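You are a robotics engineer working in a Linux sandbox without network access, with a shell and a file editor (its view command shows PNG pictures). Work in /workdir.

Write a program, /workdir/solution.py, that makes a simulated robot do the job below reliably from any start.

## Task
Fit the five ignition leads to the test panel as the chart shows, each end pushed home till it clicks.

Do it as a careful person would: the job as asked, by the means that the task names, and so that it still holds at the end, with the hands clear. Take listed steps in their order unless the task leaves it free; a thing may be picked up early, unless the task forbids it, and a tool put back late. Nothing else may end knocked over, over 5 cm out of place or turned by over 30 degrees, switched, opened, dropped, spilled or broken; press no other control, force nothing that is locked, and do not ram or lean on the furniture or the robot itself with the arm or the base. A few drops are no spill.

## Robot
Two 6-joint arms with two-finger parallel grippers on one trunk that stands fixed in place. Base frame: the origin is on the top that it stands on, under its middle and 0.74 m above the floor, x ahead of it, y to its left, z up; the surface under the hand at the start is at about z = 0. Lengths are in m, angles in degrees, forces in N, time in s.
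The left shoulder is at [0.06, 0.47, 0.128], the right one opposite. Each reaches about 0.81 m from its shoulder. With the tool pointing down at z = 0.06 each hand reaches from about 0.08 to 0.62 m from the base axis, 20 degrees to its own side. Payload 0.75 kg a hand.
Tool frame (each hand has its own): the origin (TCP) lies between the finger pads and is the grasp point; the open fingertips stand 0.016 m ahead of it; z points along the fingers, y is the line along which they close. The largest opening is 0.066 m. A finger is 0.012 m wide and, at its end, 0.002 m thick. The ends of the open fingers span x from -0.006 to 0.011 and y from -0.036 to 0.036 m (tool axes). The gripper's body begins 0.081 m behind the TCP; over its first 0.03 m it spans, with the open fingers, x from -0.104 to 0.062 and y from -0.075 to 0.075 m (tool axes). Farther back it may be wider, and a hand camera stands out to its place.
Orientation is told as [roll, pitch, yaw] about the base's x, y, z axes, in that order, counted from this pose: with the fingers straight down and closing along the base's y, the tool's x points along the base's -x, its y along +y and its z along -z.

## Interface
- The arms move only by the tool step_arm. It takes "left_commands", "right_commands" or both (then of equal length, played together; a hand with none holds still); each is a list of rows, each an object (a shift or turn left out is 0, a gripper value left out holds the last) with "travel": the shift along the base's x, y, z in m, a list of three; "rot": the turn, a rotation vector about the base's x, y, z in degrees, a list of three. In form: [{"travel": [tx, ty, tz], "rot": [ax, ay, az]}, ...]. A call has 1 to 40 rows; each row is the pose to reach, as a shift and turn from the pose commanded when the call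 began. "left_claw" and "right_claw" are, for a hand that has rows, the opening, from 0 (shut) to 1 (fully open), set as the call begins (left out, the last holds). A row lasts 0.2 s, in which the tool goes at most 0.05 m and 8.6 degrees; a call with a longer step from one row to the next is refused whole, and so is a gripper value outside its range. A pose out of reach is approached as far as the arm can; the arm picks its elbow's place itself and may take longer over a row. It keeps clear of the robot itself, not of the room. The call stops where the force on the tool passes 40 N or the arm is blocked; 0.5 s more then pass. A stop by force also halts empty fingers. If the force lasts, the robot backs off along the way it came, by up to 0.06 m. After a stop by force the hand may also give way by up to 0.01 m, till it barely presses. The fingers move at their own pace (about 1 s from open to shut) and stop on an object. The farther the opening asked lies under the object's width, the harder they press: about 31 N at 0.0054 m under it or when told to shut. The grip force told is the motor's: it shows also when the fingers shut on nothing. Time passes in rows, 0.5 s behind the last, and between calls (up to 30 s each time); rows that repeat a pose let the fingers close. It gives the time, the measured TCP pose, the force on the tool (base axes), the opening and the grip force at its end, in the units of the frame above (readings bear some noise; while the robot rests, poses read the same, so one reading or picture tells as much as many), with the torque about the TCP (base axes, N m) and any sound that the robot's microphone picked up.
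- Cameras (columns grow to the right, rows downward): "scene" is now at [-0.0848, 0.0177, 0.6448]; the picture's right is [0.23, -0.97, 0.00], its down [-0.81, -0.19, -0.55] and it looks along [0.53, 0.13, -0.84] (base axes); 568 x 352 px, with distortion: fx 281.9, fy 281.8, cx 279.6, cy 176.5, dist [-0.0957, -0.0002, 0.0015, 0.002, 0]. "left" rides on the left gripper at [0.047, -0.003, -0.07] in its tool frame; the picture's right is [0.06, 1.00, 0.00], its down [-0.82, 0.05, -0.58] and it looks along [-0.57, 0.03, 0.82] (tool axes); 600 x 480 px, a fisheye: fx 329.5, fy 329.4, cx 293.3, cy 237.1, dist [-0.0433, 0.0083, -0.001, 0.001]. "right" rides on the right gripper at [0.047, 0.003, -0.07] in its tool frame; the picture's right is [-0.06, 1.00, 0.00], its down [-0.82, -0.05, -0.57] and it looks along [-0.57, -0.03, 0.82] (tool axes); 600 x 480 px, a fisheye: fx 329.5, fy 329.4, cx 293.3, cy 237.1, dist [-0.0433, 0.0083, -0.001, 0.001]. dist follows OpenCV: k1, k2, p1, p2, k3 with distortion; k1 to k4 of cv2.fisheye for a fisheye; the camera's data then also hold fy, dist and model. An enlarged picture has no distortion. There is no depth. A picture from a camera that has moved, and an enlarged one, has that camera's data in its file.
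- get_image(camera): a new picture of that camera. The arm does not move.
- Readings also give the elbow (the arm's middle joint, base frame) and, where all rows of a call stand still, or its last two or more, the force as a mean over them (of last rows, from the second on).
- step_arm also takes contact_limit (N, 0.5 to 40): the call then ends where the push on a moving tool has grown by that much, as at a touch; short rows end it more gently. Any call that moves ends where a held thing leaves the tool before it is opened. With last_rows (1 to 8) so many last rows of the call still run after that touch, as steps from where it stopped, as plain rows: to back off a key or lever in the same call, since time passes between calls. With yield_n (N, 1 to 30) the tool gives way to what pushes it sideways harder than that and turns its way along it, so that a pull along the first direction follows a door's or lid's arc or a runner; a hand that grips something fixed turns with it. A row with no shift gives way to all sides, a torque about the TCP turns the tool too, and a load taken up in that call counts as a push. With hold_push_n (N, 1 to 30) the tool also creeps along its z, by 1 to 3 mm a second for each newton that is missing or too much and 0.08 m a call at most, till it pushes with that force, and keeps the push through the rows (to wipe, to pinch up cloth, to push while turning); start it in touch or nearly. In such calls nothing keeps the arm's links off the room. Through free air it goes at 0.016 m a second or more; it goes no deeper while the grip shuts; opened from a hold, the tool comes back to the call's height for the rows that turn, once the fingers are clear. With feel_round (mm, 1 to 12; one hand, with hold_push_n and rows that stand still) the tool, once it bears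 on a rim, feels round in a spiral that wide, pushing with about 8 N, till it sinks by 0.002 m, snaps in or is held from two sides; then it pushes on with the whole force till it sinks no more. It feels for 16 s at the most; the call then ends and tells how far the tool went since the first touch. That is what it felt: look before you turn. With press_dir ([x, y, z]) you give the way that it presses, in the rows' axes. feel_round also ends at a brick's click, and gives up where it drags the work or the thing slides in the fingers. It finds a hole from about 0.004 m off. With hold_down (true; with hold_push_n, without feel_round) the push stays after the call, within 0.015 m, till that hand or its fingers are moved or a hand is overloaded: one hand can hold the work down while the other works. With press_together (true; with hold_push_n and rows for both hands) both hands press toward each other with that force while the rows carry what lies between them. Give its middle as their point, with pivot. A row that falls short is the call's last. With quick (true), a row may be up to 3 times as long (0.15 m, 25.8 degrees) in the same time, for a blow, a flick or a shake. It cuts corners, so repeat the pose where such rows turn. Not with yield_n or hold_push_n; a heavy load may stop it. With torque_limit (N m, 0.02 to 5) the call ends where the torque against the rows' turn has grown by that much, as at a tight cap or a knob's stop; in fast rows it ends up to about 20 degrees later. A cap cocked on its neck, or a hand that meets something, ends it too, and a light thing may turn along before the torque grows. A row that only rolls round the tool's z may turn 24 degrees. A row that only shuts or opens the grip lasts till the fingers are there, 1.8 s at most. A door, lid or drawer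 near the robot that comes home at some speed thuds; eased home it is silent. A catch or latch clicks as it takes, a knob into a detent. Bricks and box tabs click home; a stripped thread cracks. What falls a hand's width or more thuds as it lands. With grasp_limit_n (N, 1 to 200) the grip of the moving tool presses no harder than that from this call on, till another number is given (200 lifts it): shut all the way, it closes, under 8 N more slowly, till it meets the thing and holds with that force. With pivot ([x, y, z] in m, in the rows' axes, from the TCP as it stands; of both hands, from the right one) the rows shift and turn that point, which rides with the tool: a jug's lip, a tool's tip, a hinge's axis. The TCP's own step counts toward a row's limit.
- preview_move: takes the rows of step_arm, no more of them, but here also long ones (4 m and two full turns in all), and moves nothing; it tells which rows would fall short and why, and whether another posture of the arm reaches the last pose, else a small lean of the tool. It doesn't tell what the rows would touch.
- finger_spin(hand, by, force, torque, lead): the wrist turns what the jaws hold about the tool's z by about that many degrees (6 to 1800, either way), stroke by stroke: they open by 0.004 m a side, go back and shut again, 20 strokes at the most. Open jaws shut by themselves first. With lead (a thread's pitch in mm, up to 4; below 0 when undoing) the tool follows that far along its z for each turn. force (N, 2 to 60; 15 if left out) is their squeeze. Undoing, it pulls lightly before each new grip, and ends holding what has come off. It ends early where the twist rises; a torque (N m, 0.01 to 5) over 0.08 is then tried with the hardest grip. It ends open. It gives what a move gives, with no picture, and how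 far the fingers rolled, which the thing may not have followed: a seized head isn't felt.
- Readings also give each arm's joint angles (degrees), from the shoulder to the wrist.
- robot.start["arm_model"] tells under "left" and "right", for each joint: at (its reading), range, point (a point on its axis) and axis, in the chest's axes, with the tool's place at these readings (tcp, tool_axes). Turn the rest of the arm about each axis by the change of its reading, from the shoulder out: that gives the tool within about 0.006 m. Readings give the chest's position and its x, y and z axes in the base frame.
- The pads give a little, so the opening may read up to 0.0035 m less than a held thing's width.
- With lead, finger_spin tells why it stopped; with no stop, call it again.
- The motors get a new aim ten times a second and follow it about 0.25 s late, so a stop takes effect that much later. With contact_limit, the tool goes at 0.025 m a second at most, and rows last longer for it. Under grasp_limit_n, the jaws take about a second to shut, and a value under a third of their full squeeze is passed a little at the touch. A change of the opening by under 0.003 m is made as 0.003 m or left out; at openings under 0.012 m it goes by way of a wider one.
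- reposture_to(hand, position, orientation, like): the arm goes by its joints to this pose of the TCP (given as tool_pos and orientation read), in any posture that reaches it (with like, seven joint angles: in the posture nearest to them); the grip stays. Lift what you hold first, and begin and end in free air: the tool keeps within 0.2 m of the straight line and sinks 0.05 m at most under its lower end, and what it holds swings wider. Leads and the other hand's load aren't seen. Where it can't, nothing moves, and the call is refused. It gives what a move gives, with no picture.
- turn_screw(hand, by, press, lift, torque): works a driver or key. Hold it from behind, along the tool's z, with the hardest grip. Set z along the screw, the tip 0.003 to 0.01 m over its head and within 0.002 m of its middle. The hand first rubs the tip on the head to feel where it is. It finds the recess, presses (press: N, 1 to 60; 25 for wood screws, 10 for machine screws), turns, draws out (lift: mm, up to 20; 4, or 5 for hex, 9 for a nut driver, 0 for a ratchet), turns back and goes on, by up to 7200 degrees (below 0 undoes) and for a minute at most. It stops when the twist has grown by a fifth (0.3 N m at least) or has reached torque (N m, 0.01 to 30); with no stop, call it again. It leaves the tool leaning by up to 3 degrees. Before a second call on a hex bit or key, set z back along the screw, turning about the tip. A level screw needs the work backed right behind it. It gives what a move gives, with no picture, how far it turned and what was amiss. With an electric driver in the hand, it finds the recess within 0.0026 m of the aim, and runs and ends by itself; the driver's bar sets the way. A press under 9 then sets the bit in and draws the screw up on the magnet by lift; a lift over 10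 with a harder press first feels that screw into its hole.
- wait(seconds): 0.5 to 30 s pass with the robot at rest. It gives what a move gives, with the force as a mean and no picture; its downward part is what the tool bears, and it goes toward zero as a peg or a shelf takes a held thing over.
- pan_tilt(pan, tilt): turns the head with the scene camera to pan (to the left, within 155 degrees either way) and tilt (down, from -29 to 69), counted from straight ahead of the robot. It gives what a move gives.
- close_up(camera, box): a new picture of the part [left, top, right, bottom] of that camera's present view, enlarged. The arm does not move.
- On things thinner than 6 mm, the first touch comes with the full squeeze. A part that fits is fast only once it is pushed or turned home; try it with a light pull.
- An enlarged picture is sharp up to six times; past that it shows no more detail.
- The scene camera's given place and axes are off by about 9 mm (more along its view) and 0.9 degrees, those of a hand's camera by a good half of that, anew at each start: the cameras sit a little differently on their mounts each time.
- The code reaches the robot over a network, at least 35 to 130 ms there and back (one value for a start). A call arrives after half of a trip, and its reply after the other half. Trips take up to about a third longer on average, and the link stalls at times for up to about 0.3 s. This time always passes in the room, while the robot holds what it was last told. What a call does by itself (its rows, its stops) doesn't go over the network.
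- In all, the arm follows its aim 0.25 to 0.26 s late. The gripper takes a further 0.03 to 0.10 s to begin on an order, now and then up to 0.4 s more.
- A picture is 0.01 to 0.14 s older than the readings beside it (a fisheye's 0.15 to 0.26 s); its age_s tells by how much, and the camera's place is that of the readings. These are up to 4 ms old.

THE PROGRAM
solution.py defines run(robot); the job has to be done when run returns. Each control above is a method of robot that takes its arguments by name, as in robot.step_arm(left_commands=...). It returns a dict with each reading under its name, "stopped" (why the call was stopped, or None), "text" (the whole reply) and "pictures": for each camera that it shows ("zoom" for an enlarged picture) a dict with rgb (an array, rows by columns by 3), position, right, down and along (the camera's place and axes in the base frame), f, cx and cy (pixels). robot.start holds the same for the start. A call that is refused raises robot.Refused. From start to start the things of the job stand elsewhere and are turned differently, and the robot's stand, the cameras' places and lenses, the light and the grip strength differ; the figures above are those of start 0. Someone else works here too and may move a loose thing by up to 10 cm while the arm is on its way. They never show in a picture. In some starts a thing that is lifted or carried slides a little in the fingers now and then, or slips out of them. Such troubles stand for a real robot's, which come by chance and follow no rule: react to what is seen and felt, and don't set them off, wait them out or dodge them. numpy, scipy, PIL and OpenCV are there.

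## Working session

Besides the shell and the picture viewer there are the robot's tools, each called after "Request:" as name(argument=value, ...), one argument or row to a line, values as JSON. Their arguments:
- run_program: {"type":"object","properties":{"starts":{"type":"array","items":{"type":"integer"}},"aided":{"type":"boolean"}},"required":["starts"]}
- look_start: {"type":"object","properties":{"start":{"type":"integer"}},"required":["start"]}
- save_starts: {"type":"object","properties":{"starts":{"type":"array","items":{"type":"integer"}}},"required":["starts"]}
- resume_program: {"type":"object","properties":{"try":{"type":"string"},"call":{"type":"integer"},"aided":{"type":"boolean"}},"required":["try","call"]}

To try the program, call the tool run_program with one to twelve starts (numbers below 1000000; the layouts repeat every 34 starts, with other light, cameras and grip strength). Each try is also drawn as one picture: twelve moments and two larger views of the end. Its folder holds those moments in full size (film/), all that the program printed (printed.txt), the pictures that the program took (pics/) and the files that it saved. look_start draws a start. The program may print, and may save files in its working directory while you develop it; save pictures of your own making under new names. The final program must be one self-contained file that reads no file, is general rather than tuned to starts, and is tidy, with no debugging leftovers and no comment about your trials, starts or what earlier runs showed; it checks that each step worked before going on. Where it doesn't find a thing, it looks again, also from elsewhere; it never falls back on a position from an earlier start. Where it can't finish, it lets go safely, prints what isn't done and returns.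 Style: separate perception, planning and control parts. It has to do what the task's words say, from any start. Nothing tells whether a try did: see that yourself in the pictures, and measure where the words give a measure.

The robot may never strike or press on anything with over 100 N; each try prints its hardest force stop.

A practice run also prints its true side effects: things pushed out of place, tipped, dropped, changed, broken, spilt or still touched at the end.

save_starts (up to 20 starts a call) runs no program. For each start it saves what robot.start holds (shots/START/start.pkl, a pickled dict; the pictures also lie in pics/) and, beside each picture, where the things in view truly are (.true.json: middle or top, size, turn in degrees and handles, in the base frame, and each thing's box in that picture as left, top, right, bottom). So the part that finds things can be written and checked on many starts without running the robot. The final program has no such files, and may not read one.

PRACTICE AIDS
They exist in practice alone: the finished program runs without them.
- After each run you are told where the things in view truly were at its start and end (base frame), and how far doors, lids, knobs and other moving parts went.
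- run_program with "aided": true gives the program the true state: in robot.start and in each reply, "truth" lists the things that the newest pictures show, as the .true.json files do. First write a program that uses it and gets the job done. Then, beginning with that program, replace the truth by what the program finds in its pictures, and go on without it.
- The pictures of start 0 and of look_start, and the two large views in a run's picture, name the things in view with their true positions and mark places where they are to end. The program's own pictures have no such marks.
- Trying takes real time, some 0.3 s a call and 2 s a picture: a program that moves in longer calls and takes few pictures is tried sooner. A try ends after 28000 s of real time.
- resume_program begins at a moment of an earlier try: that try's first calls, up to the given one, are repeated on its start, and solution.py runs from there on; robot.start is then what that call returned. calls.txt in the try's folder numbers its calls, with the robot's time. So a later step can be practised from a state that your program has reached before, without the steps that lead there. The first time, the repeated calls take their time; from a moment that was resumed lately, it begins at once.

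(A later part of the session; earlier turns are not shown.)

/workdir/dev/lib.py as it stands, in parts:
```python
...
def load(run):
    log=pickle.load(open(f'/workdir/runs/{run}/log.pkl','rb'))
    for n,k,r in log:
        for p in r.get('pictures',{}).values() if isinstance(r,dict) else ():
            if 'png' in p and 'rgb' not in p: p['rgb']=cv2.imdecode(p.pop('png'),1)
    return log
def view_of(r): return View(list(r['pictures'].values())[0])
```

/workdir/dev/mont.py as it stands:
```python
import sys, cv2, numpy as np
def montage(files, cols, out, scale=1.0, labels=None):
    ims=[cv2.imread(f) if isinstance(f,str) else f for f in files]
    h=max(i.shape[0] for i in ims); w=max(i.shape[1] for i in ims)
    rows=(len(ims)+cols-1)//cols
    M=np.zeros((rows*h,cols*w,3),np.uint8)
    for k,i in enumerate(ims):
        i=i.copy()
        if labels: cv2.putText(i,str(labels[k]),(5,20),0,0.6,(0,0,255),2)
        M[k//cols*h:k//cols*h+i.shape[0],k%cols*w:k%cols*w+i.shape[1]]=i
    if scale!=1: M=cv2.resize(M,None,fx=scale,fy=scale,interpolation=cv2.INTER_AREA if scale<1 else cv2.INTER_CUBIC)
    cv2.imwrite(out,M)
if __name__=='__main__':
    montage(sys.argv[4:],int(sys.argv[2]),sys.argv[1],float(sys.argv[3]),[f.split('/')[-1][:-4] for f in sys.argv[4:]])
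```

```bash
cd /workdir && ls -la . src dev runs | head -100 && wc -l src/*.py dev/*.py
```

```text
.:
total 60
drwxr-xr-x  9 agent agent  4096 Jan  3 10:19 .
drwxr-xr-x 22 root  root   4096 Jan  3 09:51 ..
drwxr-xr-x  2 agent agent  4096 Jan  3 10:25 dev
drwxr-xr-x  2 agent agent  4096 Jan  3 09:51 pics
drwxr-xr-x 14 agent agent  4096 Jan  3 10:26 runs
drwxr-xr-x 36 agent agent  4096 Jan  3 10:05 shots
-rw-r--r--  1 agent agent 22509 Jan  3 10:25 solution.py
drwxr-xr-x  2 agent agent  4096 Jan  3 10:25 src
drwxr-xr-x  3 agent agent  4096 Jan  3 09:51 start0
drwxr-xr-x  2 agent agent  4096 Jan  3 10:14 view

dev:
total 112
drwxr-xr-x 2 agent agent  4096 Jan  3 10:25 .
drwxr-xr-x 9 agent agent  4096 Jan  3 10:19 ..
-rw-r--r-- 1 agent agent 16290 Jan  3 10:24 all_src.py
-rw-r--r-- 1 agent agent 10698 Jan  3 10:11 ba1.pkl
-rw-r--r-- 1 agent agent  3539 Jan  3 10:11 ba1.py
-rw-r--r-- 1 agent agent  1633 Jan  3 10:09 base0.py
-rw-r--r-- 1 agent agent   800 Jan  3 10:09 e2.py
-rw-r--r-- 1 agent agent  2746 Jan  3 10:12 e3.py
-rw-r--r-- 1 agent agent   931 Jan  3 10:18 e4.py
-rw-r--r-- 1 agent agent  3222 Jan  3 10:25 e5.py
-rw-r--r-- 1 agent agent  1573 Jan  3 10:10 ell.py
-rw-r--r-- 1 agent agent  4266 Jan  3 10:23 fing.py
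-rw-r--r-- 1 agent agent  2278 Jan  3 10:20 fitlib.py
-rw-r--r-- 1 agent agent  1062 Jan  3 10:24 lib.py
-rw-r--r-- 1 agent agent   842 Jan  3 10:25 logproxy.py
-rw-r--r-- 1 agent agent   560 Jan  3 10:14 lv.py
-rw-r--r-- 1 agent agent   776 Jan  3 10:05 mont.py
-rw-r--r-- 1 agent agent  3125 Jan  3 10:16 panels.pkl
-rw-r--r-- 1 agent agent  1790 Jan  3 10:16 panels.py
-rw-r--r-- 1 agent agent  1044 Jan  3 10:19 prof.py
-rw-r--r-- 1 agent agent  2296 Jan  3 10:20 prof2.py
-rw-r--r-- 1 agent agent   879 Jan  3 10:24 t1.py

runs:
total 56
drwxr-xr-x 14 agent agent 4096 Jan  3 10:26 .
drwxr-xr-x  9 agent agent 4096 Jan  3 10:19 ..
drwxr-xr-x  3 agent agent 4096 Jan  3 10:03 002_start1
drwxr-xr-x  4 agent agent 4096 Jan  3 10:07 004_start0
drwxr-xr-x  4 agent agent 4096 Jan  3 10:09 005_start0
drwxr-xr-x  4 agent agent 4096 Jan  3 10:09 005_start9
drwxr-xr-x  4 agent agent 4096 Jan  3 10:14 006_start0
drwxr-xr-x  4 agent agent 4096 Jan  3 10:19 007_start0
drwxr-xr-x  4 agent agent 4096 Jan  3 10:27 008_start12
drwxr-xr-x  4 agent agent 4096 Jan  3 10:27 008_start15
drwxr-xr-x  4 agent agent 4096 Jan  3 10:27 008_start2
drwxr-xr-x  4 agent agent 4096 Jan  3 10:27 008_start26
drwxr-xr-x  4 agent agent 4096 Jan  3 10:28 008_start27
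drwxr-xr-x  4 agent agent 4096 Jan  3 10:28 008_start29

src:
total 36
drwxr-xr-x 2 agent agent 4096 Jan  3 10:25 .
drwxr-xr-x 9 agent agent 4096 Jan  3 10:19 ..
-rw-r--r-- 1 agent agent 4554 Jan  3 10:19 a_geometry.py
-rw-r--r-- 1 agent agent 1948 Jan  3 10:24 b_parts.py
-rw-r--r-- 1 agent agent 9788 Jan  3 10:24 c_panel.py
-rw-r--r-- 1 agent agent 2155 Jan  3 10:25 f_kinematics.py
  138 src/a_geometry.py
   50 src/b_parts.py
  195 src/c_panel.py
   49 src/f_kinematics.py
  383 dev/all_src.py
   60 dev/ba1.py
   36 dev/base0.py
   13 dev/e2.py
   42 dev/e3.py
   18 dev/e4.py
   53 dev/e5.py
   34 dev/ell.py
   62 dev/fing.py
   43 dev/fitlib.py
   17 dev/lib.py
   22 dev/logproxy.py
   11 dev/lv.py
   14 dev/mont.py
   29 dev/panels.py
   18 dev/prof.py
   35 dev/prof2.py
   13 dev/t1.py
 1335 total
```

```bash
cd /workdir && cat src/a_geometry.py src/b_parts.py src/f_kinematics.py
```

```text
"""Fit the five ignition leads to the test panel."""

import itertools
from dataclasses import dataclass

import cv2
import numpy as np
from scipy import ndimage
from scipy.optimize import least_squares
from scipy.spatial.transform import Rotation

# ======================================================================================
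# Geometry
# ======================================================================================

MM = 1e-3
X_AXIS, Y_AXIS, Z_AXIS = np.eye(3)
TOOL_DOWN = np.diag([-1.0, 1.0, -1.0])


def unit(v):
    return v / np.linalg.norm(v, axis=-1, keepdims=True)


def norm(v):
    return float(np.linalg.norm(v))


def turn(rotvec):
    """Rotation matrix of a rotation vector in radians."""
    return cv2.Rodrigues(np.asarray(rotvec, float))[0]


def rotvec(matrix):
    return Rotation.from_matrix(matrix).as_rotvec()


def heading(yaw):
    """Level unit vector for a yaw in degrees."""
    return np.array([np.cos(np.radians(yaw)), np.sin(np.radians(yaw)), 0.0])


def yaw_of(v):
    return float(np.degrees(np.arctan2(v[1], v[0])))


def wrap(degrees):
    return (degrees + 180.0) % 360.0 - 180.0


def align(a, b):
    """Smallest rotation that takes direction a to direction b."""
    axis = np.cross(a, b)
    return turn(axis / max(norm(axis), 1e-12) * np.arctan2(norm(axis), a @ b))


def tool_axes(yaw, pitch, roll=0.0):
    """Fingers leaning forward by pitch, rolled about the level direction of yaw."""
    return Rotation.from_euler("ZXY", [yaw, roll, -pitch], degrees=True).as_matrix() @ TOOL_DOWN


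@dataclass(frozen=True)
class Pose:
    p: np.ndarray
    R: np.ndarray

    def __matmul__(self, other):
        return Pose(self.p + self.R @ other.p, self.R @ other.R)

    def inverse(self):
        return Pose(-self.R.T @ self.p, self.R.T)

    def apply(self, points):
        return np.asarray(points) @ self.R.T + self.p

    def local(self, points):
        return (np.asarray(points) - self.p) @ self.R

    def moved(self, shift, spin=(0.0, 0.0, 0.0)):
        """Shifted, and turned about its own origin, along the parent's axes."""
        return Pose(self.p + shift, turn(spin) @ self.R)

    def to(self, other):
        """Shift and rotation vector that lead to the other pose."""
        return np.r_[other.p - self.p, rotvec(other.R @ self.R.T)]


class View:
    """A picture together with the camera that took it."""

    def __init__(self, picture, pose=None):
        self.picture = picture
        self.rgb = np.asarray(picture["rgb"])
        axes = np.stack([picture["right"], picture["down"], picture["along"]], 1)
        self.pose = pose or Pose(np.array(picture["position"], float),
                                 Rotation.from_matrix(axes).as_matrix())
        self.f = np.array([picture["f"], picture.get("fy", picture["f"])])
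        self.centre = np.array([picture["cx"], picture["cy"]])
        self.model = picture.get("model")
        self.dist = np.array(picture.get("dist", ()), float)
        self.size = np.array(self.rgb.shape[1::-1])

    def at(self, pose):
        return View(self.picture, pose)

    def project(self, points, pose=None):
        q = (pose or self.pose).local(points)
        n = q[..., :2] / np.maximum(q[..., 2:], 1e-4)
        r2 = np.sum(n * n, -1, keepdims=True)
        if self.model == "fisheye":
            r = np.sqrt(r2) + 1e-12
            t = np.arctan(r)
            n = n / r * t * np.polyval(np.r_[self.dist[::-1], 1.0], t * t)
        elif self.model:
            k1, k2, p1, p2, k3 = self.dist
            x, y, s = n[..., :1], n[..., 1:], np.minimum(r2, 2.5)
            n = n * (1 + k1 * s + k2 * s ** 2 + k3 * s ** 3) + np.concatenate(
                [2 * p1 * x * y + p2 * (r2 + 2 * x * x), p1 * (r2 + 2 * y * y) + 2 * p2 * x * y], -1)
        return n * self.f + self.centre

    def rays(self, pixels):
        n = (np.atleast_2d(pixels).astype(float) - self.centre) / self.f
        if self.model:
            undistort = cv2.fisheye.undistortPoints if self.model == "fisheye" else cv2.undistortPoints
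            n = undistort(n.reshape(-1, 1, 2), np.eye(3), self.dist)[:, 0]
        return unit(np.c_[n, np.ones(len(n))]) @ self.pose.R.T

    def on_level(self, pixels, z):
        rays = self.rays(pixels)
        return self.pose.p + rays * ((z - self.pose.p[2]) / rays[:, 2:])

    def shows(self, pixels, margin=2.0):
        return np.all((pixels >= margin) & (pixels <= self.size - 1 - margin), -1)

    def pixels_per_metre(self, point):
        return self.f[0] / max(self.pose.local(point)[2], 0.02)


# ======================================================================================
# The parts: their shapes, and what the chart asks for
# ======================================================================================


def tower(angle):
    return 0.0, 31 * np.cos(np.radians(angle)), 31 * np.sin(np.radians(angle))


# Panel frame: origin on the bench under the mouth of the middle tower, x into the sockets.
CAP_HEIGHT = 80 * MM
SOCKETS = {name: np.array(place) * MM + CAP_HEIGHT * Z_AXIS for name, place in {
    "1": (4, 210, -16), "2": (4, 168, -16), "3": (4, 126, -16), "4": (4, 84, -16),
    "white": tower(20), "yellow": tower(110), "green": tower(200), "blue": tower(290),
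    "middle": (0, 0, 0), "coil": (0, -88, -8)}.items()}


def hole_radius(name):
    return (5.6 if name.isdigit() else 4.15) * MM


@dataclass(frozen=True)
class PlugShape:
    """A turned part: (distance from the tip, radius), ending in a stub of its cable."""
    profile: np.ndarray
    nose: float
    shoulder: float
    length: float
    radius: float
    nose_radius: float


def plug_shape(nose, nose_radius, shoulder, radius, neck):
    length = shoulder + 10
    profile = [(0, nose_radius - 0.8), (0.8, nose_radius), (nose, nose_radius), (nose, radius - 0.6),
               (nose + 0.6, radius), (shoulder, radius), (shoulder + neck, 5.4), (length, 4), (length, 3),
               (length + 12, 3)]
    return PlugShape(np.array(profile) * MM, *np.array([nose, shoulder, length, radius, nose_radius]) * MM)


SHAPES = {"boot": plug_shape(22, 5.4, 56, 8.5, 3),
          "orange": plug_shape(14, 4.0, 40, 7.5, 2),
          "grey": plug_shape(14, 4.0, 40, 7.5, 2)}

# Outline of the +y fingertip as the hand camera sees it (tool frame, y from the pad).
FINGER_OUTLINE = np.array([(14.3, 14.4, -12.0), (9.1, 1.45, 15.9), (9.1, -0.1, 15.9),
                           (-0.9, -0.1, 16.0), (-11.3, 2.8, -12.5)]) * MM
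FULL_OPENING = 66 * MM


# ======================================================================================
# Planning: the arm's model
# ======================================================================================

JOINTS = [0, 1, 3, 4, 5, 6]


class Kinematics:
    """One arm as a chain of six turning axes in the base frame."""

    def __init__(self, start, hand):
        model = start["arm_model"][hand]
        chest = Pose(np.array(start["chest position"], float),
                     Rotation.from_matrix(np.array(start["chest axes"]).T).as_matrix())
        self.home = np.radians(model["at"])[JOINTS]
        self.limits = np.radians(model["range"])[JOINTS]
        self.points = chest.apply(np.array(model["point"])[JOINTS])
        self.axes = unit(np.array(model["axis"])[JOINTS]) @ chest.R.T
        self.tool = chest @ Pose(np.array(model["tcp"], float),
                                 Rotation.from_matrix(np.array(model["tool_axes"]).T).as_matrix())

    def forward(self, angles):
        """The tool's pose, and a point on each axis with its direction."""
        R, p = np.eye(3), np.zeros(3)
        points, axes = np.empty((6, 3)), np.empty((6, 3))
        for j in range(6):
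            points[j], axes[j] = R @ self.points[j] + p, R @ self.axes[j]
            R = R @ turn(self.axes[j] * (angles[j] - self.home[j]))
            p = points[j] - R @ self.points[j]
        return Pose(p, R) @ self.tool, points, axes

    def jacobian(self, angles):
        tool, points, axes = self.forward(angles)
        return tool, np.c_[np.cross(axes, tool.p - points), axes].T

    def inverse(self, pose, seed):
        """Joint angles near the seed that reach the pose, or None."""
        angles = np.array(seed, float)
        weights = np.array([1, 1, 1, 0.2, 0.2, 0.2])
        for _ in range(40):
            tool, J = self.jacobian(angles)
            miss, J = tool.to(pose) * weights, J * weights[:, None]
            if norm(miss) < 0.05 * MM:
                return angles
            step = np.linalg.solve(J.T @ J + 1e-5 * np.eye(6), J.T @ miss)
            angles += step * min(1.0, 0.4 / np.abs(step).max())
        return None
```

```bash
cd /workdir && cat src/c_panel.py
```

```text
# ======================================================================================
# Perception: edges, fingers and the panel
# ======================================================================================


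def sample(image, pixels):
    """Bilinear samples of an image at an array of pixel positions with two leading axes."""
    pixels = np.asarray(pixels, np.float32)
    return cv2.remap(image, pixels[..., 0], pixels[..., 1], cv2.INTER_LINEAR,
                     borderMode=cv2.BORDER_REPLICATE)


def blur(image, sigma):
    return cv2.GaussianBlur(image.astype(np.float32), (0, 0), sigma)


def log_value(view, sigma=0.6):
    return np.log(blur(view.rgb, sigma).max(2) + 12)


def normals_of(view, points, tangents, pose=None):
    """Pixels of points on a curve, and the curve's normals in the picture."""
    pixels = view.project(points, pose)
    along = unit(view.project(points + 1e-4 * tangents, pose) - pixels)
    return pixels, np.stack([along[..., 1], -along[..., 0]], -1)


def nearest_edges(image, pixels, normals, reach):
    """The strongest step near each pixel along its normal: rising in grey, any in colour."""
    steps = np.arange(-reach - 1, reach + 1.01, 0.5)
    profiles = sample(image, pixels[:, None] + steps[None, :, None] * normals[:, None])
    slope = profiles[:, 4:] - profiles[:, :-4]
    if slope.ndim == 3:
        slope = np.linalg.norm(slope, axis=2)
    steps = steps[2:-2]
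    best = np.clip((slope * np.exp(-0.5 * (steps / reach) ** 2)).argmax(1), 1, len(steps) - 2)
    before, peak, after = (slope[np.arange(len(best)), best + k] for k in (-1, 0, 1))
    nudge = np.clip(0.5 * (before - after) / np.minimum(before - 2 * peak + after, -1e-6), -1, 1)
    return pixels + (steps[best] + 0.5 * nudge)[:, None] * normals, peak


def robust(residuals, scale):
    """Residuals whose squares add up to a Cauchy loss."""
    return np.sign(residuals) * np.sqrt(np.log1p((residuals / scale) ** 2))


def solve(residuals, start):
    return least_squares(residuals, start, x_scale=1e-3, max_nfev=30).x


def finger_edges(opening):
    points, tangents = [], []
    for side in (-1, 1):
        corners = (FINGER_OUTLINE + [0, opening / 2, 0]) * [1, side, 1]
        for a, b, count in zip(corners, corners[1:], (14, 1, 8, 14)):
            points += [a + (b - a) * (k + 1) / (count + 1) for k in range(count)]
            tangents += [-side * unit(b - a)] * count
    return np.array(points), np.array(tangents)


def locate_camera_on_hand(view, nominal, opening):
    """The hand camera's pose in the tool frame from the outline of the fingers, or None."""
    points, tangents = finger_edges(opening)
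    _, normals = normals_of(view, points, tangents, nominal)
    grid = np.arange(-15, 15.1, 1.25) * MM
    shifts = np.array(list(itertools.product(grid, grid, grid[::2]))) @ nominal.R.T
    pixels = view.project(points[None] - shifts[:, None], nominal)
    coarse, gap = log_value(view, view.f[0] / 250), view.f[0] / 150
    contrast = sample(coarse, pixels + gap * normals) - sample(coarse, pixels - gap * normals)
    x = np.r_[shifts[np.clip(contrast, -0.4, 0.4).mean(1).argmax()], 0, 0, 0]
    image = blur(view.rgb, 0.6)
    for reach in (6, 3, 2):
        edges, strength = nearest_edges(image, view.project(points, nominal.moved(x[:3], x[3:])), normals, reach)

        def misses(x):
            return np.sum((view.project(points, nominal.moved(x[:3], x[3:])) - edges) * normals, 1)

        x = solve(lambda x: np.r_[robust(misses(x), reach / 4) * np.minimum(strength / 20, 1), x[3:] / 0.008], x)
    found = (np.abs(misses(x)) < 0.7) & (strength > 10)
    return nominal.moved(x[:3], x[3:]) if found.mean() > 0.75 else None


def guess_panel(view):
    """Rough pose of the panel from its red, yellow, green and blue parts."""
    r, g, b = np.moveaxis(np.log(blur(view.rgb, 0.8) + 12), 2, 0)
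    tints = {"red": np.minimum(r - g, 0.7) - 2 * np.maximum(g - b - 0.25, 0), "yellow": np.minimum(r, g) - b,
             "green": g - np.maximum(r, b), "blue": b - r}
    marks = [("red", SOCKETS["coil"] + [0.02, y, 0.012]) for y in (-0.014, 0.014)]
    marks += [("red", SOCKETS["middle"] + [0.02, y, z]) for y, z in ((0.015, 0.03), (-0.03, 0.012))]
    marks += [(name, SOCKETS[name] + [0.006, 0, 0.006]) for name in ("yellow", "green", "blue")]
    marks += [("blue", np.array([0.025, y, 0.005])) for y in np.linspace(-0.1, 0.24, 5)]
    x, y = np.meshgrid(np.arange(0.22, 0.62, 0.003), np.arange(-0.35, 0.25, 0.003))
    places = np.stack([x, y, 0 * x], -1)
    score = sum(sample(np.clip(tints[tint], 0, 0.7), view.project(places + mark)) for tint, mark in marks)
    return Pose(places.reshape(-1, 3)[blur(score, 1).argmax()], np.eye(3))


def hole_candidates(view, panel, names, slack):
    """Dark discs with a lighter rim in the plane of the sockets: (panel-frame place, radius, score)."""
    cell = 0.4 * MM
    places = np.array([SOCKETS[name] for name in names])
    low, high = places.min(0) - slack - 9 * MM, places.max(0) + slack + 9 * MM
    y, z = np.meshgrid(np.arange(low[1], high[1], cell), np.arange(low[2], high[2], cell))
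    plane = np.stack([0 * y + places[:, 0].mean(), y, z], -1)
    pixels = view.project(panel.apply(plane))
    flat = sample(log_value(view), pixels)
    inner, rim = blur(flat, 1), cv2.dilate(flat, np.ones((3, 3), np.uint8))
    angles = np.linspace(0, 2 * np.pi, 16, endpoint=False)

    def ring(image, radius):
        return np.array([np.roll(image, (round(radius / cell * np.sin(a)), round(radius / cell * np.cos(a))), (0, 1))
                         for a in angles])

    found = []
    for radius in {hole_radius(name) for name in names}:
        steps = np.sort(ring(rim, radius + 0.5 * MM) - ring(inner, radius - 1.2 * MM), 0)
        score = blur(np.minimum(steps[2:9].mean(0), 1.5) * view.shows(pixels, 4), 1)
        peaks = (score == ndimage.maximum_filter(score, 15)) & (score > 0.15)
        found += [(plane[i, j], radius, score[i, j]) for i, j in zip(*np.nonzero(peaks))]
    return found


def match_holes(view, panel, names, slack):
    """Pixels of the sockets, by the shift of their pattern that explains most dark discs."""
    holes = hole_candidates(view, panel, names, slack)
    pairs = [(name, (place - SOCKETS[name])[1:], place, min(score, 0.6)) for name in names
             for place, radius, score in holes
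             if radius == hole_radius(name) and norm((place - SOCKETS[name])[1:]) < slack]
    best, best_score = {}, 0.0
    for _, shift, _, _ in pairs:
        chosen = {}
        for name, other, place, score in pairs:
            score *= 1 - (norm(other - shift) / (2 * MM + slack / 4)) ** 2
            if score > chosen.get(name, (0.0,))[0]:
                chosen[name] = score, place
        total = sum(score for score, _ in chosen.values()) * (1 - 0.3 * (norm(shift) / slack) ** 2)
        if total > best_score:
            best, best_score = chosen, total
    return {name: view.project(panel.apply(place)) for name, (_, place) in best.items()}


@dataclass
class Sighting:
    """Rims of sockets in one picture: panel-frame points and the edges that were found for them."""
    view: View
    names: list
    points: np.ndarray
    edges: np.ndarray
    normals: np.ndarray

    def misses(self, camera_in_panel):
        return np.sum((self.view.project(self.points, camera_in_panel) - self.edges) * self.normals, 1)


def sight_sockets(view, panel, names, slack, doubt):
    """Fit the camera's pose in the panel frame to the rims of the sockets.

    doubt is the spread (m, rad) of the pose that the view and the panel imply.
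    Returns the fitted pose and the sighting, or None."""
    prior = panel.inverse() @ view.pose
    names = [name for name in names if view.shows(view.project(SOCKETS[name], prior), -60)]
    centres = match_holes(view, panel, names, slack) if names else {}
    if not centres:
        return None
    spread = np.repeat(doubt, 3)
    places, pixels = np.array([SOCKETS[name] for name in centres]), np.array(list(centres.values()))
    scale = view.f[0] / norm(places.mean(0) - prior.p) * MM
    x = np.zeros(6)
    for width in (4.0, 0.7):
        x = solve(lambda x: np.r_[3 * robust(view.project(places, prior.moved(x[:3], x[3:])) - pixels,
                                             width * scale).ravel(), x / spread], x)
    angles = np.linspace(0, 2 * np.pi, 36, endpoint=False)
    circle = np.c_[0 * angles, np.cos(angles), np.sin(angles)]
    points = np.concatenate([SOCKETS[name] + hole_radius(name) * circle for name in names])
    tangents = np.tile(np.cross(X_AXIS, circle), (len(names), 1))
    image = blur(view.rgb, 0.6).max(2)
    usable = np.repeat([name in centres for name in names], len(angles))
    for reach in (max(1.2 * scale, 2), max(0.6 * scale, 1.5), max(0.4 * scale, 1.5)):
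        rims, normals = normals_of(view, points, tangents, prior.moved(x[:3], x[3:]))
        edges, strength = nearest_edges(image, rims, normals, round(reach * 2) / 2)
        usable = usable & (strength > 5) & view.shows(rims, 4)
        seen = Sighting(view, names, points[usable], edges[usable], normals[usable])
        x = solve(lambda x: np.r_[robust(seen.misses(prior.moved(x[:3], x[3:])), reach / 3), x / spread], x)
        pose = prior.moved(x[:3], x[3:])
        close = np.abs(np.sum((view.project(points, pose) - edges) * normals, 1)) < max(0.7, reach / 3)
        good = (close & (strength > 5) & view.shows(rims, 4)).reshape(len(names), -1)
        whole = good.mean(1) > 0.55
        usable = np.repeat(whole, len(angles))
        if not whole.any():
            return None
    usable &= good.ravel()
    return pose, Sighting(view, [name for name, ok in zip(names, whole) if ok],
                          points[usable], edges[usable], normals[usable])
```

```bash
cd /workdir && cat dev/lib.py dev/logproxy.py dev/e5.py dev/fitlib.py dev/prof2.py
```

```text
import sys,pickle,glob,os,json
sys.path.insert(0,'/workdir/dev')
exec(compile(''.join(open(f).read() for f in sorted(glob.glob('/workdir/src/[a-y]_*.py'))),'/workdir/dev/all_src.py','exec'))
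open('/workdir/dev/all_src.py','w').write(''.join(open(f).read() for f in sorted(glob.glob('/workdir/src/[a-y]_*.py'))))
from mont import montage
np.set_printoptions(precision=2,suppress=True,linewidth=200)
def tool(r,h): return Pose(np.array(r[h+'_tool_pos']),Rotation.from_euler('xyz',r[h+'_orientation'],degrees=True).as_matrix()@TOOL_DOWN)
def dots(im,px,col=(0,255,0),r=0.9):
    for q in np.asarray(px).reshape(-1,2):
        if np.all(np.abs(q)<5000): cv2.circle(im,tuple(int(a) for a in q*16),int(r*16),col,-1,cv2.LINE_AA,4)
def load(run):
    log=pickle.load(open(f'/workdir/runs/{run}/log.pkl','rb'))
    for n,k,r in log:
        for p in r.get('pictures',{}).values() if isinstance(r,dict) else ():
            if 'png' in p and 'rgb' not in p: p['rgb']=cv2.imdecode(p.pop('png'),1)
    return log
def view_of(r): return View(list(r['pictures'].values())[0])


import pickle as _pickle, traceback as _tb
class _Proxy:
    def __init__(s,robot):
        s._r=robot; s.Refused=robot.Refused; s.start=robot.start; s.log=[('start',{},s._pack(robot.start))]
    def _pack(s,r):
        r=dict(r); r['pictures']={c:{**{k:v for k,v in p.items() if k!='rgb'},'png':cv2.imencode('.jpg',p['rgb'],[cv2.IMWRITE_JPEG_QUALITY,98,cv2.IMWRITE_JPEG_SAMPLING_FACTOR,cv2.IMWRITE_JPEG_SAMPLING_FACTOR_444])[1]} for c,p in r.get('pictures',{}).items()}
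        return r
    def __getattr__(s,name):
        def f(**k):
            r=getattr(s._r,name)(**k); s.log.append((name,k,s._pack(r))); return r
        return f
_run=run
_P=None
def run(robot):
    global _P
    _P=_Proxy(robot)
    try: _run(_P)
    except Exception:
        print(_tb.format_exc()[-1500:])
    finally: _pickle.dump(_P.log,open('log.pkl','wb'))
def ori(o): return Rotation.from_euler('xyz',o,degrees=True).as_matrix()@TOOL_DOWN
class Bot:
    def __init__(s,robot):
        s.r=robot; s.last=robot.start; s.cmd={h:s.pose(h) for h in('left','right')}
    def call(s,name,**k):
        r=getattr(s.r,name)(**k)
        if 'left_tool_pos' in r: s.last=r
        return r
    def pose(s,h): return Pose(np.array(s.last[h+'_tool_pos']),ori(s.last[h+'_orientation']))
    def goto(s,claw=None,hold=1,**T):
        D={h:s.cmd[h].to(t) for h,t in T.items()}
        n=int(max(1,*[np.ceil(max(norm(d[:3])/0.04,np.degrees(norm(d[3:]))/7)) for d in D.values()]))
        k={}
        for h,d in D.items():
            k[h+'_commands']=[{'travel':list(d[:3]*min(i+1,n)/n),'rot':list(np.degrees(d[3:])*min(i+1,n)/n)} for i in range(n+hold)]
            if claw is not None: k[h+'_claw']=claw
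            s.cmd[h]=T[h]
        r=s.call('step_arm',**k)
        if r['stopped']:
            print('STOP',r['stopped']); s.cmd={h:s.pose(h) for h in s.cmd}
        return r
def box(v,pts,pad=0):
    u=v.project(np.array(pts)); lo=np.maximum(u.min(0)-pad,0); hi=np.minimum(u.max(0)+pad,v.size)
    return [int(a) for a in (*lo,*hi)]
def run(robot):
    b=Bot(robot); SG={'left':1,'right':-1}
    park={h:Pose(np.array([0.28,0.45*s,0.29]),tool_axes(0,0)) for h,s in SG.items()}
    b.goto(claw=0.5,**park)
    b.call('pan_tilt',pan=0,tilt=58)
    v=View(b.call('get_image',camera='scene')['pictures']['scene'])
    panel=guess_panel(v)
    z=View(b.call('close_up',camera='scene',box=box(v,panel.apply(list(SOCKETS.values())),10))['pictures']['zoom'])
    o=sight_sockets(z,panel,list(SOCKETS),0.025,(0.01,0.05))
    rel=z.pose@o[0].inverse(); mid=rel.apply(SOCKETS['middle']); panel=Pose(np.r_[mid[:2],0],np.eye(3))
    for s in(1,-1):
        r=b.call('close_up',camera='scene',box=box(v,[(x,s*y,0) for x,y in((0.08,0),(0.64,0),(0.64,0.64),(0.16,0.56))]))
    truth=[t for t in r['truth'] if 'size' in t]
    allt={tuple(t['centre']):t for t in robot.start['truth']+truth if t['name'].endswith(('plug','boot'))}
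    for h,sg in SG.items():
        b.call('close_up',camera=h,box=[170,100,430,360])
        tgt=panel.apply(SOCKETS['3' if h=='left' else 'middle'])
        for dx,dy,dz,yaw,pit,roll in[(-.09,.0,.10,0,25,10),(-.07,.0,.05,0,25,10),(-.07,.06,.05,0,25,0),(-.07,.0,.05,0,25,10),(-.07,-.04,.05,0,25,20),(-.07,0,.05,0,25,10),(-.1,.12,.03,-30,40,0),(-.12,.15,.12,-40,15,0),(-.15,-.02,.03,10,45,0)]:
            b.goto(**{h:Pose(tgt+[dx,sg*dy,dz],tool_axes(sg*yaw,pit,-sg*roll))})
            b.call('close_up',camera=h,box=[100,30,500,330])
        b.goto(**{h:Pose(np.array([0.25,0.15*sg,0.2]),tool_axes(0,20))})
        T=[t for t in allt.values() if t['centre'][1]*sg>0 and abs(t['centre'][1]-panel.p[1]-0.07)>0.3 or t['centre'][1]*sg>0 and t['centre'][0]<panel.p[0]-0.05]
        for t in T[:4]:
            yaw=wrap(2*(t['yaw']+90))/2
            p=np.array(t['centre'])-heading(yaw)*0.008; p[2]=0.06
            b.goto(**{h:Pose(p+[0,0,0.05],tool_axes(yaw,20))},hold=0); b.goto(**{h:Pose(p,tool_axes(yaw,20))})
            b.call('close_up',camera=h,box=[160,10,440,290])
            b.goto(**{h:Pose(p+[0,0,0.07],tool_axes(yaw,20))},hold=0)
        b.goto(**{h:park[h]})
import sys,pickle; sys.path.insert(0,'/workdir/src'); sys.path.insert(0,'/workdir/dev')
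from a_geometry import *
np.set_printoptions(precision=2,suppress=True,linewidth=200)
def sample(image, px):
    px=px.astype(np.float32)
    return cv2.remap(image,px[...,0],px[...,1],cv2.INTER_LINEAR,borderMode=cv2.BORDER_REPLICATE)
def outline(view, tip, axis, profile):
    """returns (k, t, phi) samples on silhouette + normals"""
    d,r=profile.T
    to=view.pose.p-tip; dc=-to@axis; e1=to+dc*axis; rho=norm(e1); e1=e1/rho; e2=np.cross(axis,e1)
    def pt(D,Rr,ph): return tip-D[...,None]*axis+Rr[...,None]*(np.cos(ph)[...,None]*e1+np.sin(ph)[...,None]*e2)
    S=[];T=[]
    ph=np.linspace(-np.pi,np.pi,48,endpoint=False)
    rings=view.project(pt(d[:,None]+0*ph,r[:,None]+0*ph,ph+0*d[:,None]))
    mask=np.zeros(view.size[::-1],np.uint8)
    for k in range(len(d)-1):
        cv2.fillConvexPoly(mask,cv2.convexHull((rings[k:k+2].reshape(-1,2)*16).round().astype(np.int32)),1,shift=4)
    for k in range(len(d)-2):
        S+=[(k,0,p) for p in ph]; T+=[(0,1e-3)]*len(ph)
        L=d[k+1]-d[k]
        if L>1.5*MM:
            c=(r[k]-(r[k+1]-r[k])/L*(d[k]-dc))/rho
            if abs(c)<1:
                n=int(L/MM)
                for sg in(-1,1): S+=[(k,(j+.5)/n,sg*np.arccos(c)) for j in range(n)]; T+=[(1e-3,0)]*n
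    S=np.array(S);T=np.array(T)
    def P(S,profile=profile):
        k=S[:,0].astype(int); q=profile[k]*(1-S[:,1:2])+profile[k+1]*S[:,1:2]
        return q
    q=P(S); uv=view.project(pt(q[:,0],q[:,1],S[:,2]))
    q2=P(S+np.c_[0*T[:,0],T]); t=unit(view.project(pt(q2[:,0],q2[:,1],S[:,2]+T[:,1]))-uv); n=np.c_[t[:,1],-t[:,0]]
    a=sample(mask.astype(np.float32),(uv+1.8*n)[None])[0]; b=sample(mask.astype(np.float32),(uv-1.8*n)[None])[0]
    n[a>b]*=-1
    keep=(np.minimum(a,b)<0.15)&(np.maximum(a,b)>0.85)&view.shows(uv,6)
    return S[keep],n[keep],e1,P
def edges(img,uv,n,reach):
    s=np.arange(-reach-1,reach+1.01,0.5)
    pr=sample(img,uv[:,None]+s[None,:,None]*n[:,None])
    g=np.linalg.norm(pr[:,4:]-pr[:,:-4],axis=2); s=s[2:-2]
    w=g*np.exp(-0.5*(s/reach)**2); k=np.clip(w.argmax(1),1,len(s)-2); i=np.arange(len(uv))
    a,b,c=g[i,k-1],g[i,k],g[i,k+1]
    off=s[k]+0.5*np.clip(0.5*(a-c)/np.minimum(a-2*b+c,-1e-6),-1,1)
    return uv+off[:,None]*n,b
from fitlib import *
from mont import montage
log=pickle.load(open('runs/007_start0/log.pkl','rb'))
def prof(x): 
    pin,pr,br,be,se,sr,re,rr,L=x
    return np.array([(0,pr-.8),(.8,pr),(pin,pr),(pin,br-.6),(pin+.6,br),(be,br),(se,sr),(re,rr),(re,3),(re+12,3)])*MM
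ims=[]
for x0,obs in (([22,5.4,8.5,56,58.5,5.2,66,3.9,0],[(3,(248,405),(261,123)),(6,(790-450,308),(555-450,165)),(9,(980-900,397),(988-900,114)),(12,(1600-1350,396),(1392-1350,299))]),
   ([14,4,7.5,40,42.5,5.2,50,3.9,0],[(9,(1151-900,372),(1164-900,158)),(16,(224,811-450),(223,612-450)),(16,(65,811-450),(60,606-450)),(12,(1667-1350,294),(1487-1350,185)),(19,(612-450,752-450),(803-450,635-450))])):
    x0=np.array(x0,float); V=[];poses=[]
    for i,tip,rear in obs:
        v=View(log[i][2]['pictures']['zoom']); A,B=v.on_level(np.array([tip,rear])/0.75,x0[2]*MM); s=x0[6]*MM/norm(A-B)
        A=v.pose.p+(A-v.pose.p)*s; B=v.pose.p+(B-v.pose.p)*s
        V.append(v); poses.append(np.r_[A,unit(A-B)])
    x=x0.copy(); poses=np.array(poses)
    for it,reach in enumerate((8,6,4,3,2,2,2)):
        D=[]
        for v,p in zip(V,poses):
            S,n,e1,P=outline(v,p[:3],unit(p[3:]),prof(x))
            def pts(p,x,S=S,e1=e1,P=P):
                ax=unit(p[3:]); a=unit(e1-ax*(e1@ax)); q=P(S,prof(x)); return p[:3]-q[:,:1]*ax+q[:,1:]*(np.cos(S[:,2:])*a+np.sin(S[:,2:])*np.cross(ax,a))
            e,st=edges(cv2.GaussianBlur(v.rgb.astype(np.float32),(0,0),0.6),v.project(pts(p,x)),n,reach)
            D.append((pts,n,e,np.minimum(st/20,1)))
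        def f(z):
            xx=z[:9]; r=[(xx-x0)/np.array([1,.5,.001,1,1,.5,1,.5,1])*(30 if it<2 else 0.3)]
            for k,(v,(pts,n,e,w)) in enumerate(zip(V,D)):
                p=z[9+6*k:15+6*k]; r+=[w*np.sum((v.project(pts(p,xx))-e)*n,1),[norm(p[3:])-1,p[5]/0.05]]
            return np.concatenate(r)
        s=least_squares(f,np.r_[x,poses.ravel()],loss='cauchy',f_scale=0.5,x_scale='jac'); x=s.x[:9]; poses=s.x[9:].reshape(-1,6)
    print(x,np.median(abs(s.fun))); print(np.c_[poses[:,:3]*1000,np.degrees(np.arcsin(poses[:,5]))])
    for v,p,(pts,n,e,w) in zip(V,poses,D):
        im=v.rgb[:,:,::-1].copy()
        for q in v.project(pts(p,x)): cv2.circle(im,tuple((q*16).astype(int)),14,(0,255,0),-1,cv2.LINE_AA,4)
        ims.append(im)
montage(ims,5,'view/m1.png',0.6)
```

```bash
cd /workdir && cat dev/mont.py && cat > dev/t2.py <<'E'
import sys; sys.path.insert(0,'/workdir/dev')
from lib import *
log=load('008_start2')
for i,(n,k,r) in enumerate(log):
    print(i,n,{a:b for a,b in k.items() if 'commands' not in a}, list(r.get('pictures',{})))
ims=[view_of(r).rgb[:,:,::-1] for n,k,r in log[1:] if r.get('pictures')][:4]
montage(ims,2,'view/m1.png',1.5)
print(log[0][2]['truth'][:3])
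E
python dev/t2.py | head -80
```

```text
import sys, cv2, numpy as np
def montage(files, cols, out, scale=1.0, labels=None):
    ims=[cv2.imread(f) if isinstance(f,str) else f for f in files]
    h=max(i.shape[0] for i in ims); w=max(i.shape[1] for i in ims)
    rows=(len(ims)+cols-1)//cols
    M=np.zeros((rows*h,cols*w,3),np.uint8)
    for k,i in enumerate(ims):
        i=i.copy()
        if labels: cv2.putText(i,str(labels[k]),(5,20),0,0.6,(0,0,255),2)
        M[k//cols*h:k//cols*h+i.shape[0],k%cols*w:k%cols*w+i.shape[1]]=i
    if scale!=1: M=cv2.resize(M,None,fx=scale,fy=scale,interpolation=cv2.INTER_AREA if scale<1 else cv2.INTER_CUBIC)
    cv2.imwrite(out,M)
if __name__=='__main__':
    montage(sys.argv[4:],int(sys.argv[2]),sys.argv[1],float(sys.argv[3]),[f.split('/')[-1][:-4] for f in sys.argv[4:]])
0 start {} ['scene', 'right', 'left']
1 step_arm {'left_claw': 0.5, 'right_claw': 0.5} []
2 pan_tilt {'pan': 0, 'tilt': 58} []
3 get_image {'camera': 'scene'} ['scene']
4 close_up {'camera': 'scene', 'box': [187, 122, 338, 158]} ['zoom']
5 close_up {'camera': 'scene', 'box': [33, 82, 279, 277]} ['zoom']
6 close_up {'camera': 'scene', 'box': [279, 82, 528, 277]} ['zoom']
7 close_up {'camera': 'left', 'box': [170, 100, 430, 360]} ['zoom']
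8 step_arm {} []
9 close_up {'camera': 'left', 'box': [100, 30, 500, 330]} ['zoom']
10 step_arm {} []
11 close_up {'camera': 'left', 'box': [100, 30, 500, 330]} ['zoom']
12 step_arm {} []
13 close_up {'camera': 'left', 'box': [100, 30, 500, 330]} ['zoom']
14 step_arm {} []
15 close_up {'camera': 'left', 'box': [100, 30, 500, 330]} ['zoom']
16 step_arm {} []
17 close_up {'camera': 'left', 'box': [100, 30, 500, 330]} ['zoom']
18 step_arm {} []
19 close_up {'camera': 'left', 'box': [100, 30, 500, 330]} ['zoom']
20 step_arm {} []
21 close_up {'camera': 'left', 'box': [100, 30, 500, 330]} ['zoom']
22 step_arm {} []
23 close_up {'camera': 'left', 'box': [100, 30, 500, 330]} ['zoom']
24 step_arm {} []
25 close_up {'camera': 'left', 'box': [100, 30, 500, 330]} ['zoom']
26 step_arm {} []
27 step_arm {} []
28 step_arm {} []
29 close_up {'camera': 'left', 'box': [160, 10, 440, 290]} ['zoom']
30 step_arm {} []
31 step_arm {} []
32 step_arm {} []
33 close_up {'camera': 'left', 'box': [160, 10, 440, 290]} ['zoom']
34 step_arm {} []
35 step_arm {} []
36 step_arm {} []
37 close_up {'camera': 'left', 'box': [160, 10, 440, 290]} ['zoom']
38 step_arm {} []
39 step_arm {} []
40 close_up {'camera': 'right', 'box': [170, 100, 430, 360]} ['zoom']
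41 step_arm {} []
42 close_up {'camera': 'right', 'box': [100, 30, 500, 330]} ['zoom']
43 step_arm {} []
44 close_up {'camera': 'right', 'box': [100, 30, 500, 330]} ['zoom']
45 step_arm {} []
46 close_up {'camera': 'right', 'box': [100, 30, 500, 330]} ['zoom']
47 step_arm {} []
48 close_up {'camera': 'right', 'box': [100, 30, 500, 330]} ['zoom']
49 step_arm {} []
50 close_up {'camera': 'right', 'box': [100, 30, 500, 330]} ['zoom']
51 step_arm {} []
52 close_up {'camera': 'right', 'box': [100, 30, 500, 330]} ['zoom']
53 step_arm {} []
54 close_up {'camera': 'right', 'box': [100, 30, 500, 330]} ['zoom']
55 step_arm {} []
56 close_up {'camera': 'right', 'box': [100, 30, 500, 330]} ['zoom']
57 step_arm {} []
58 close_up {'camera': 'right', 'box': [100, 30, 500, 330]} ['zoom']
59 step_arm {} []
60 step_arm {} []
[{'name': 'orange plug lead', 'centre': [0.225, 0.312, 0.005], 'corners': [[0.143, 0.332, 0.003], [0.291, 0.247, 0.014], [0.323, 0.306, 0.008], [0.156, 0.352, 0.003]], 'top_z': 0.014}, {'name': 'orange tower plug', 'centre': [0.349, 0.297, 0.008], 'size': [0.015, 0.015, 0.042], 'yaw': -108.0, 'tilt': 90, 'foot_top_z': [0.0, 0.015]}, {'name': 'spark plug boot', 'centre': [0.321, 0.23, 0.014], 'size': [0.017, 0.017, 0.058], 'yaw': -120.0, 'tilt': 90, 'foot_top_z': [0.006, 0.023]}]
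```

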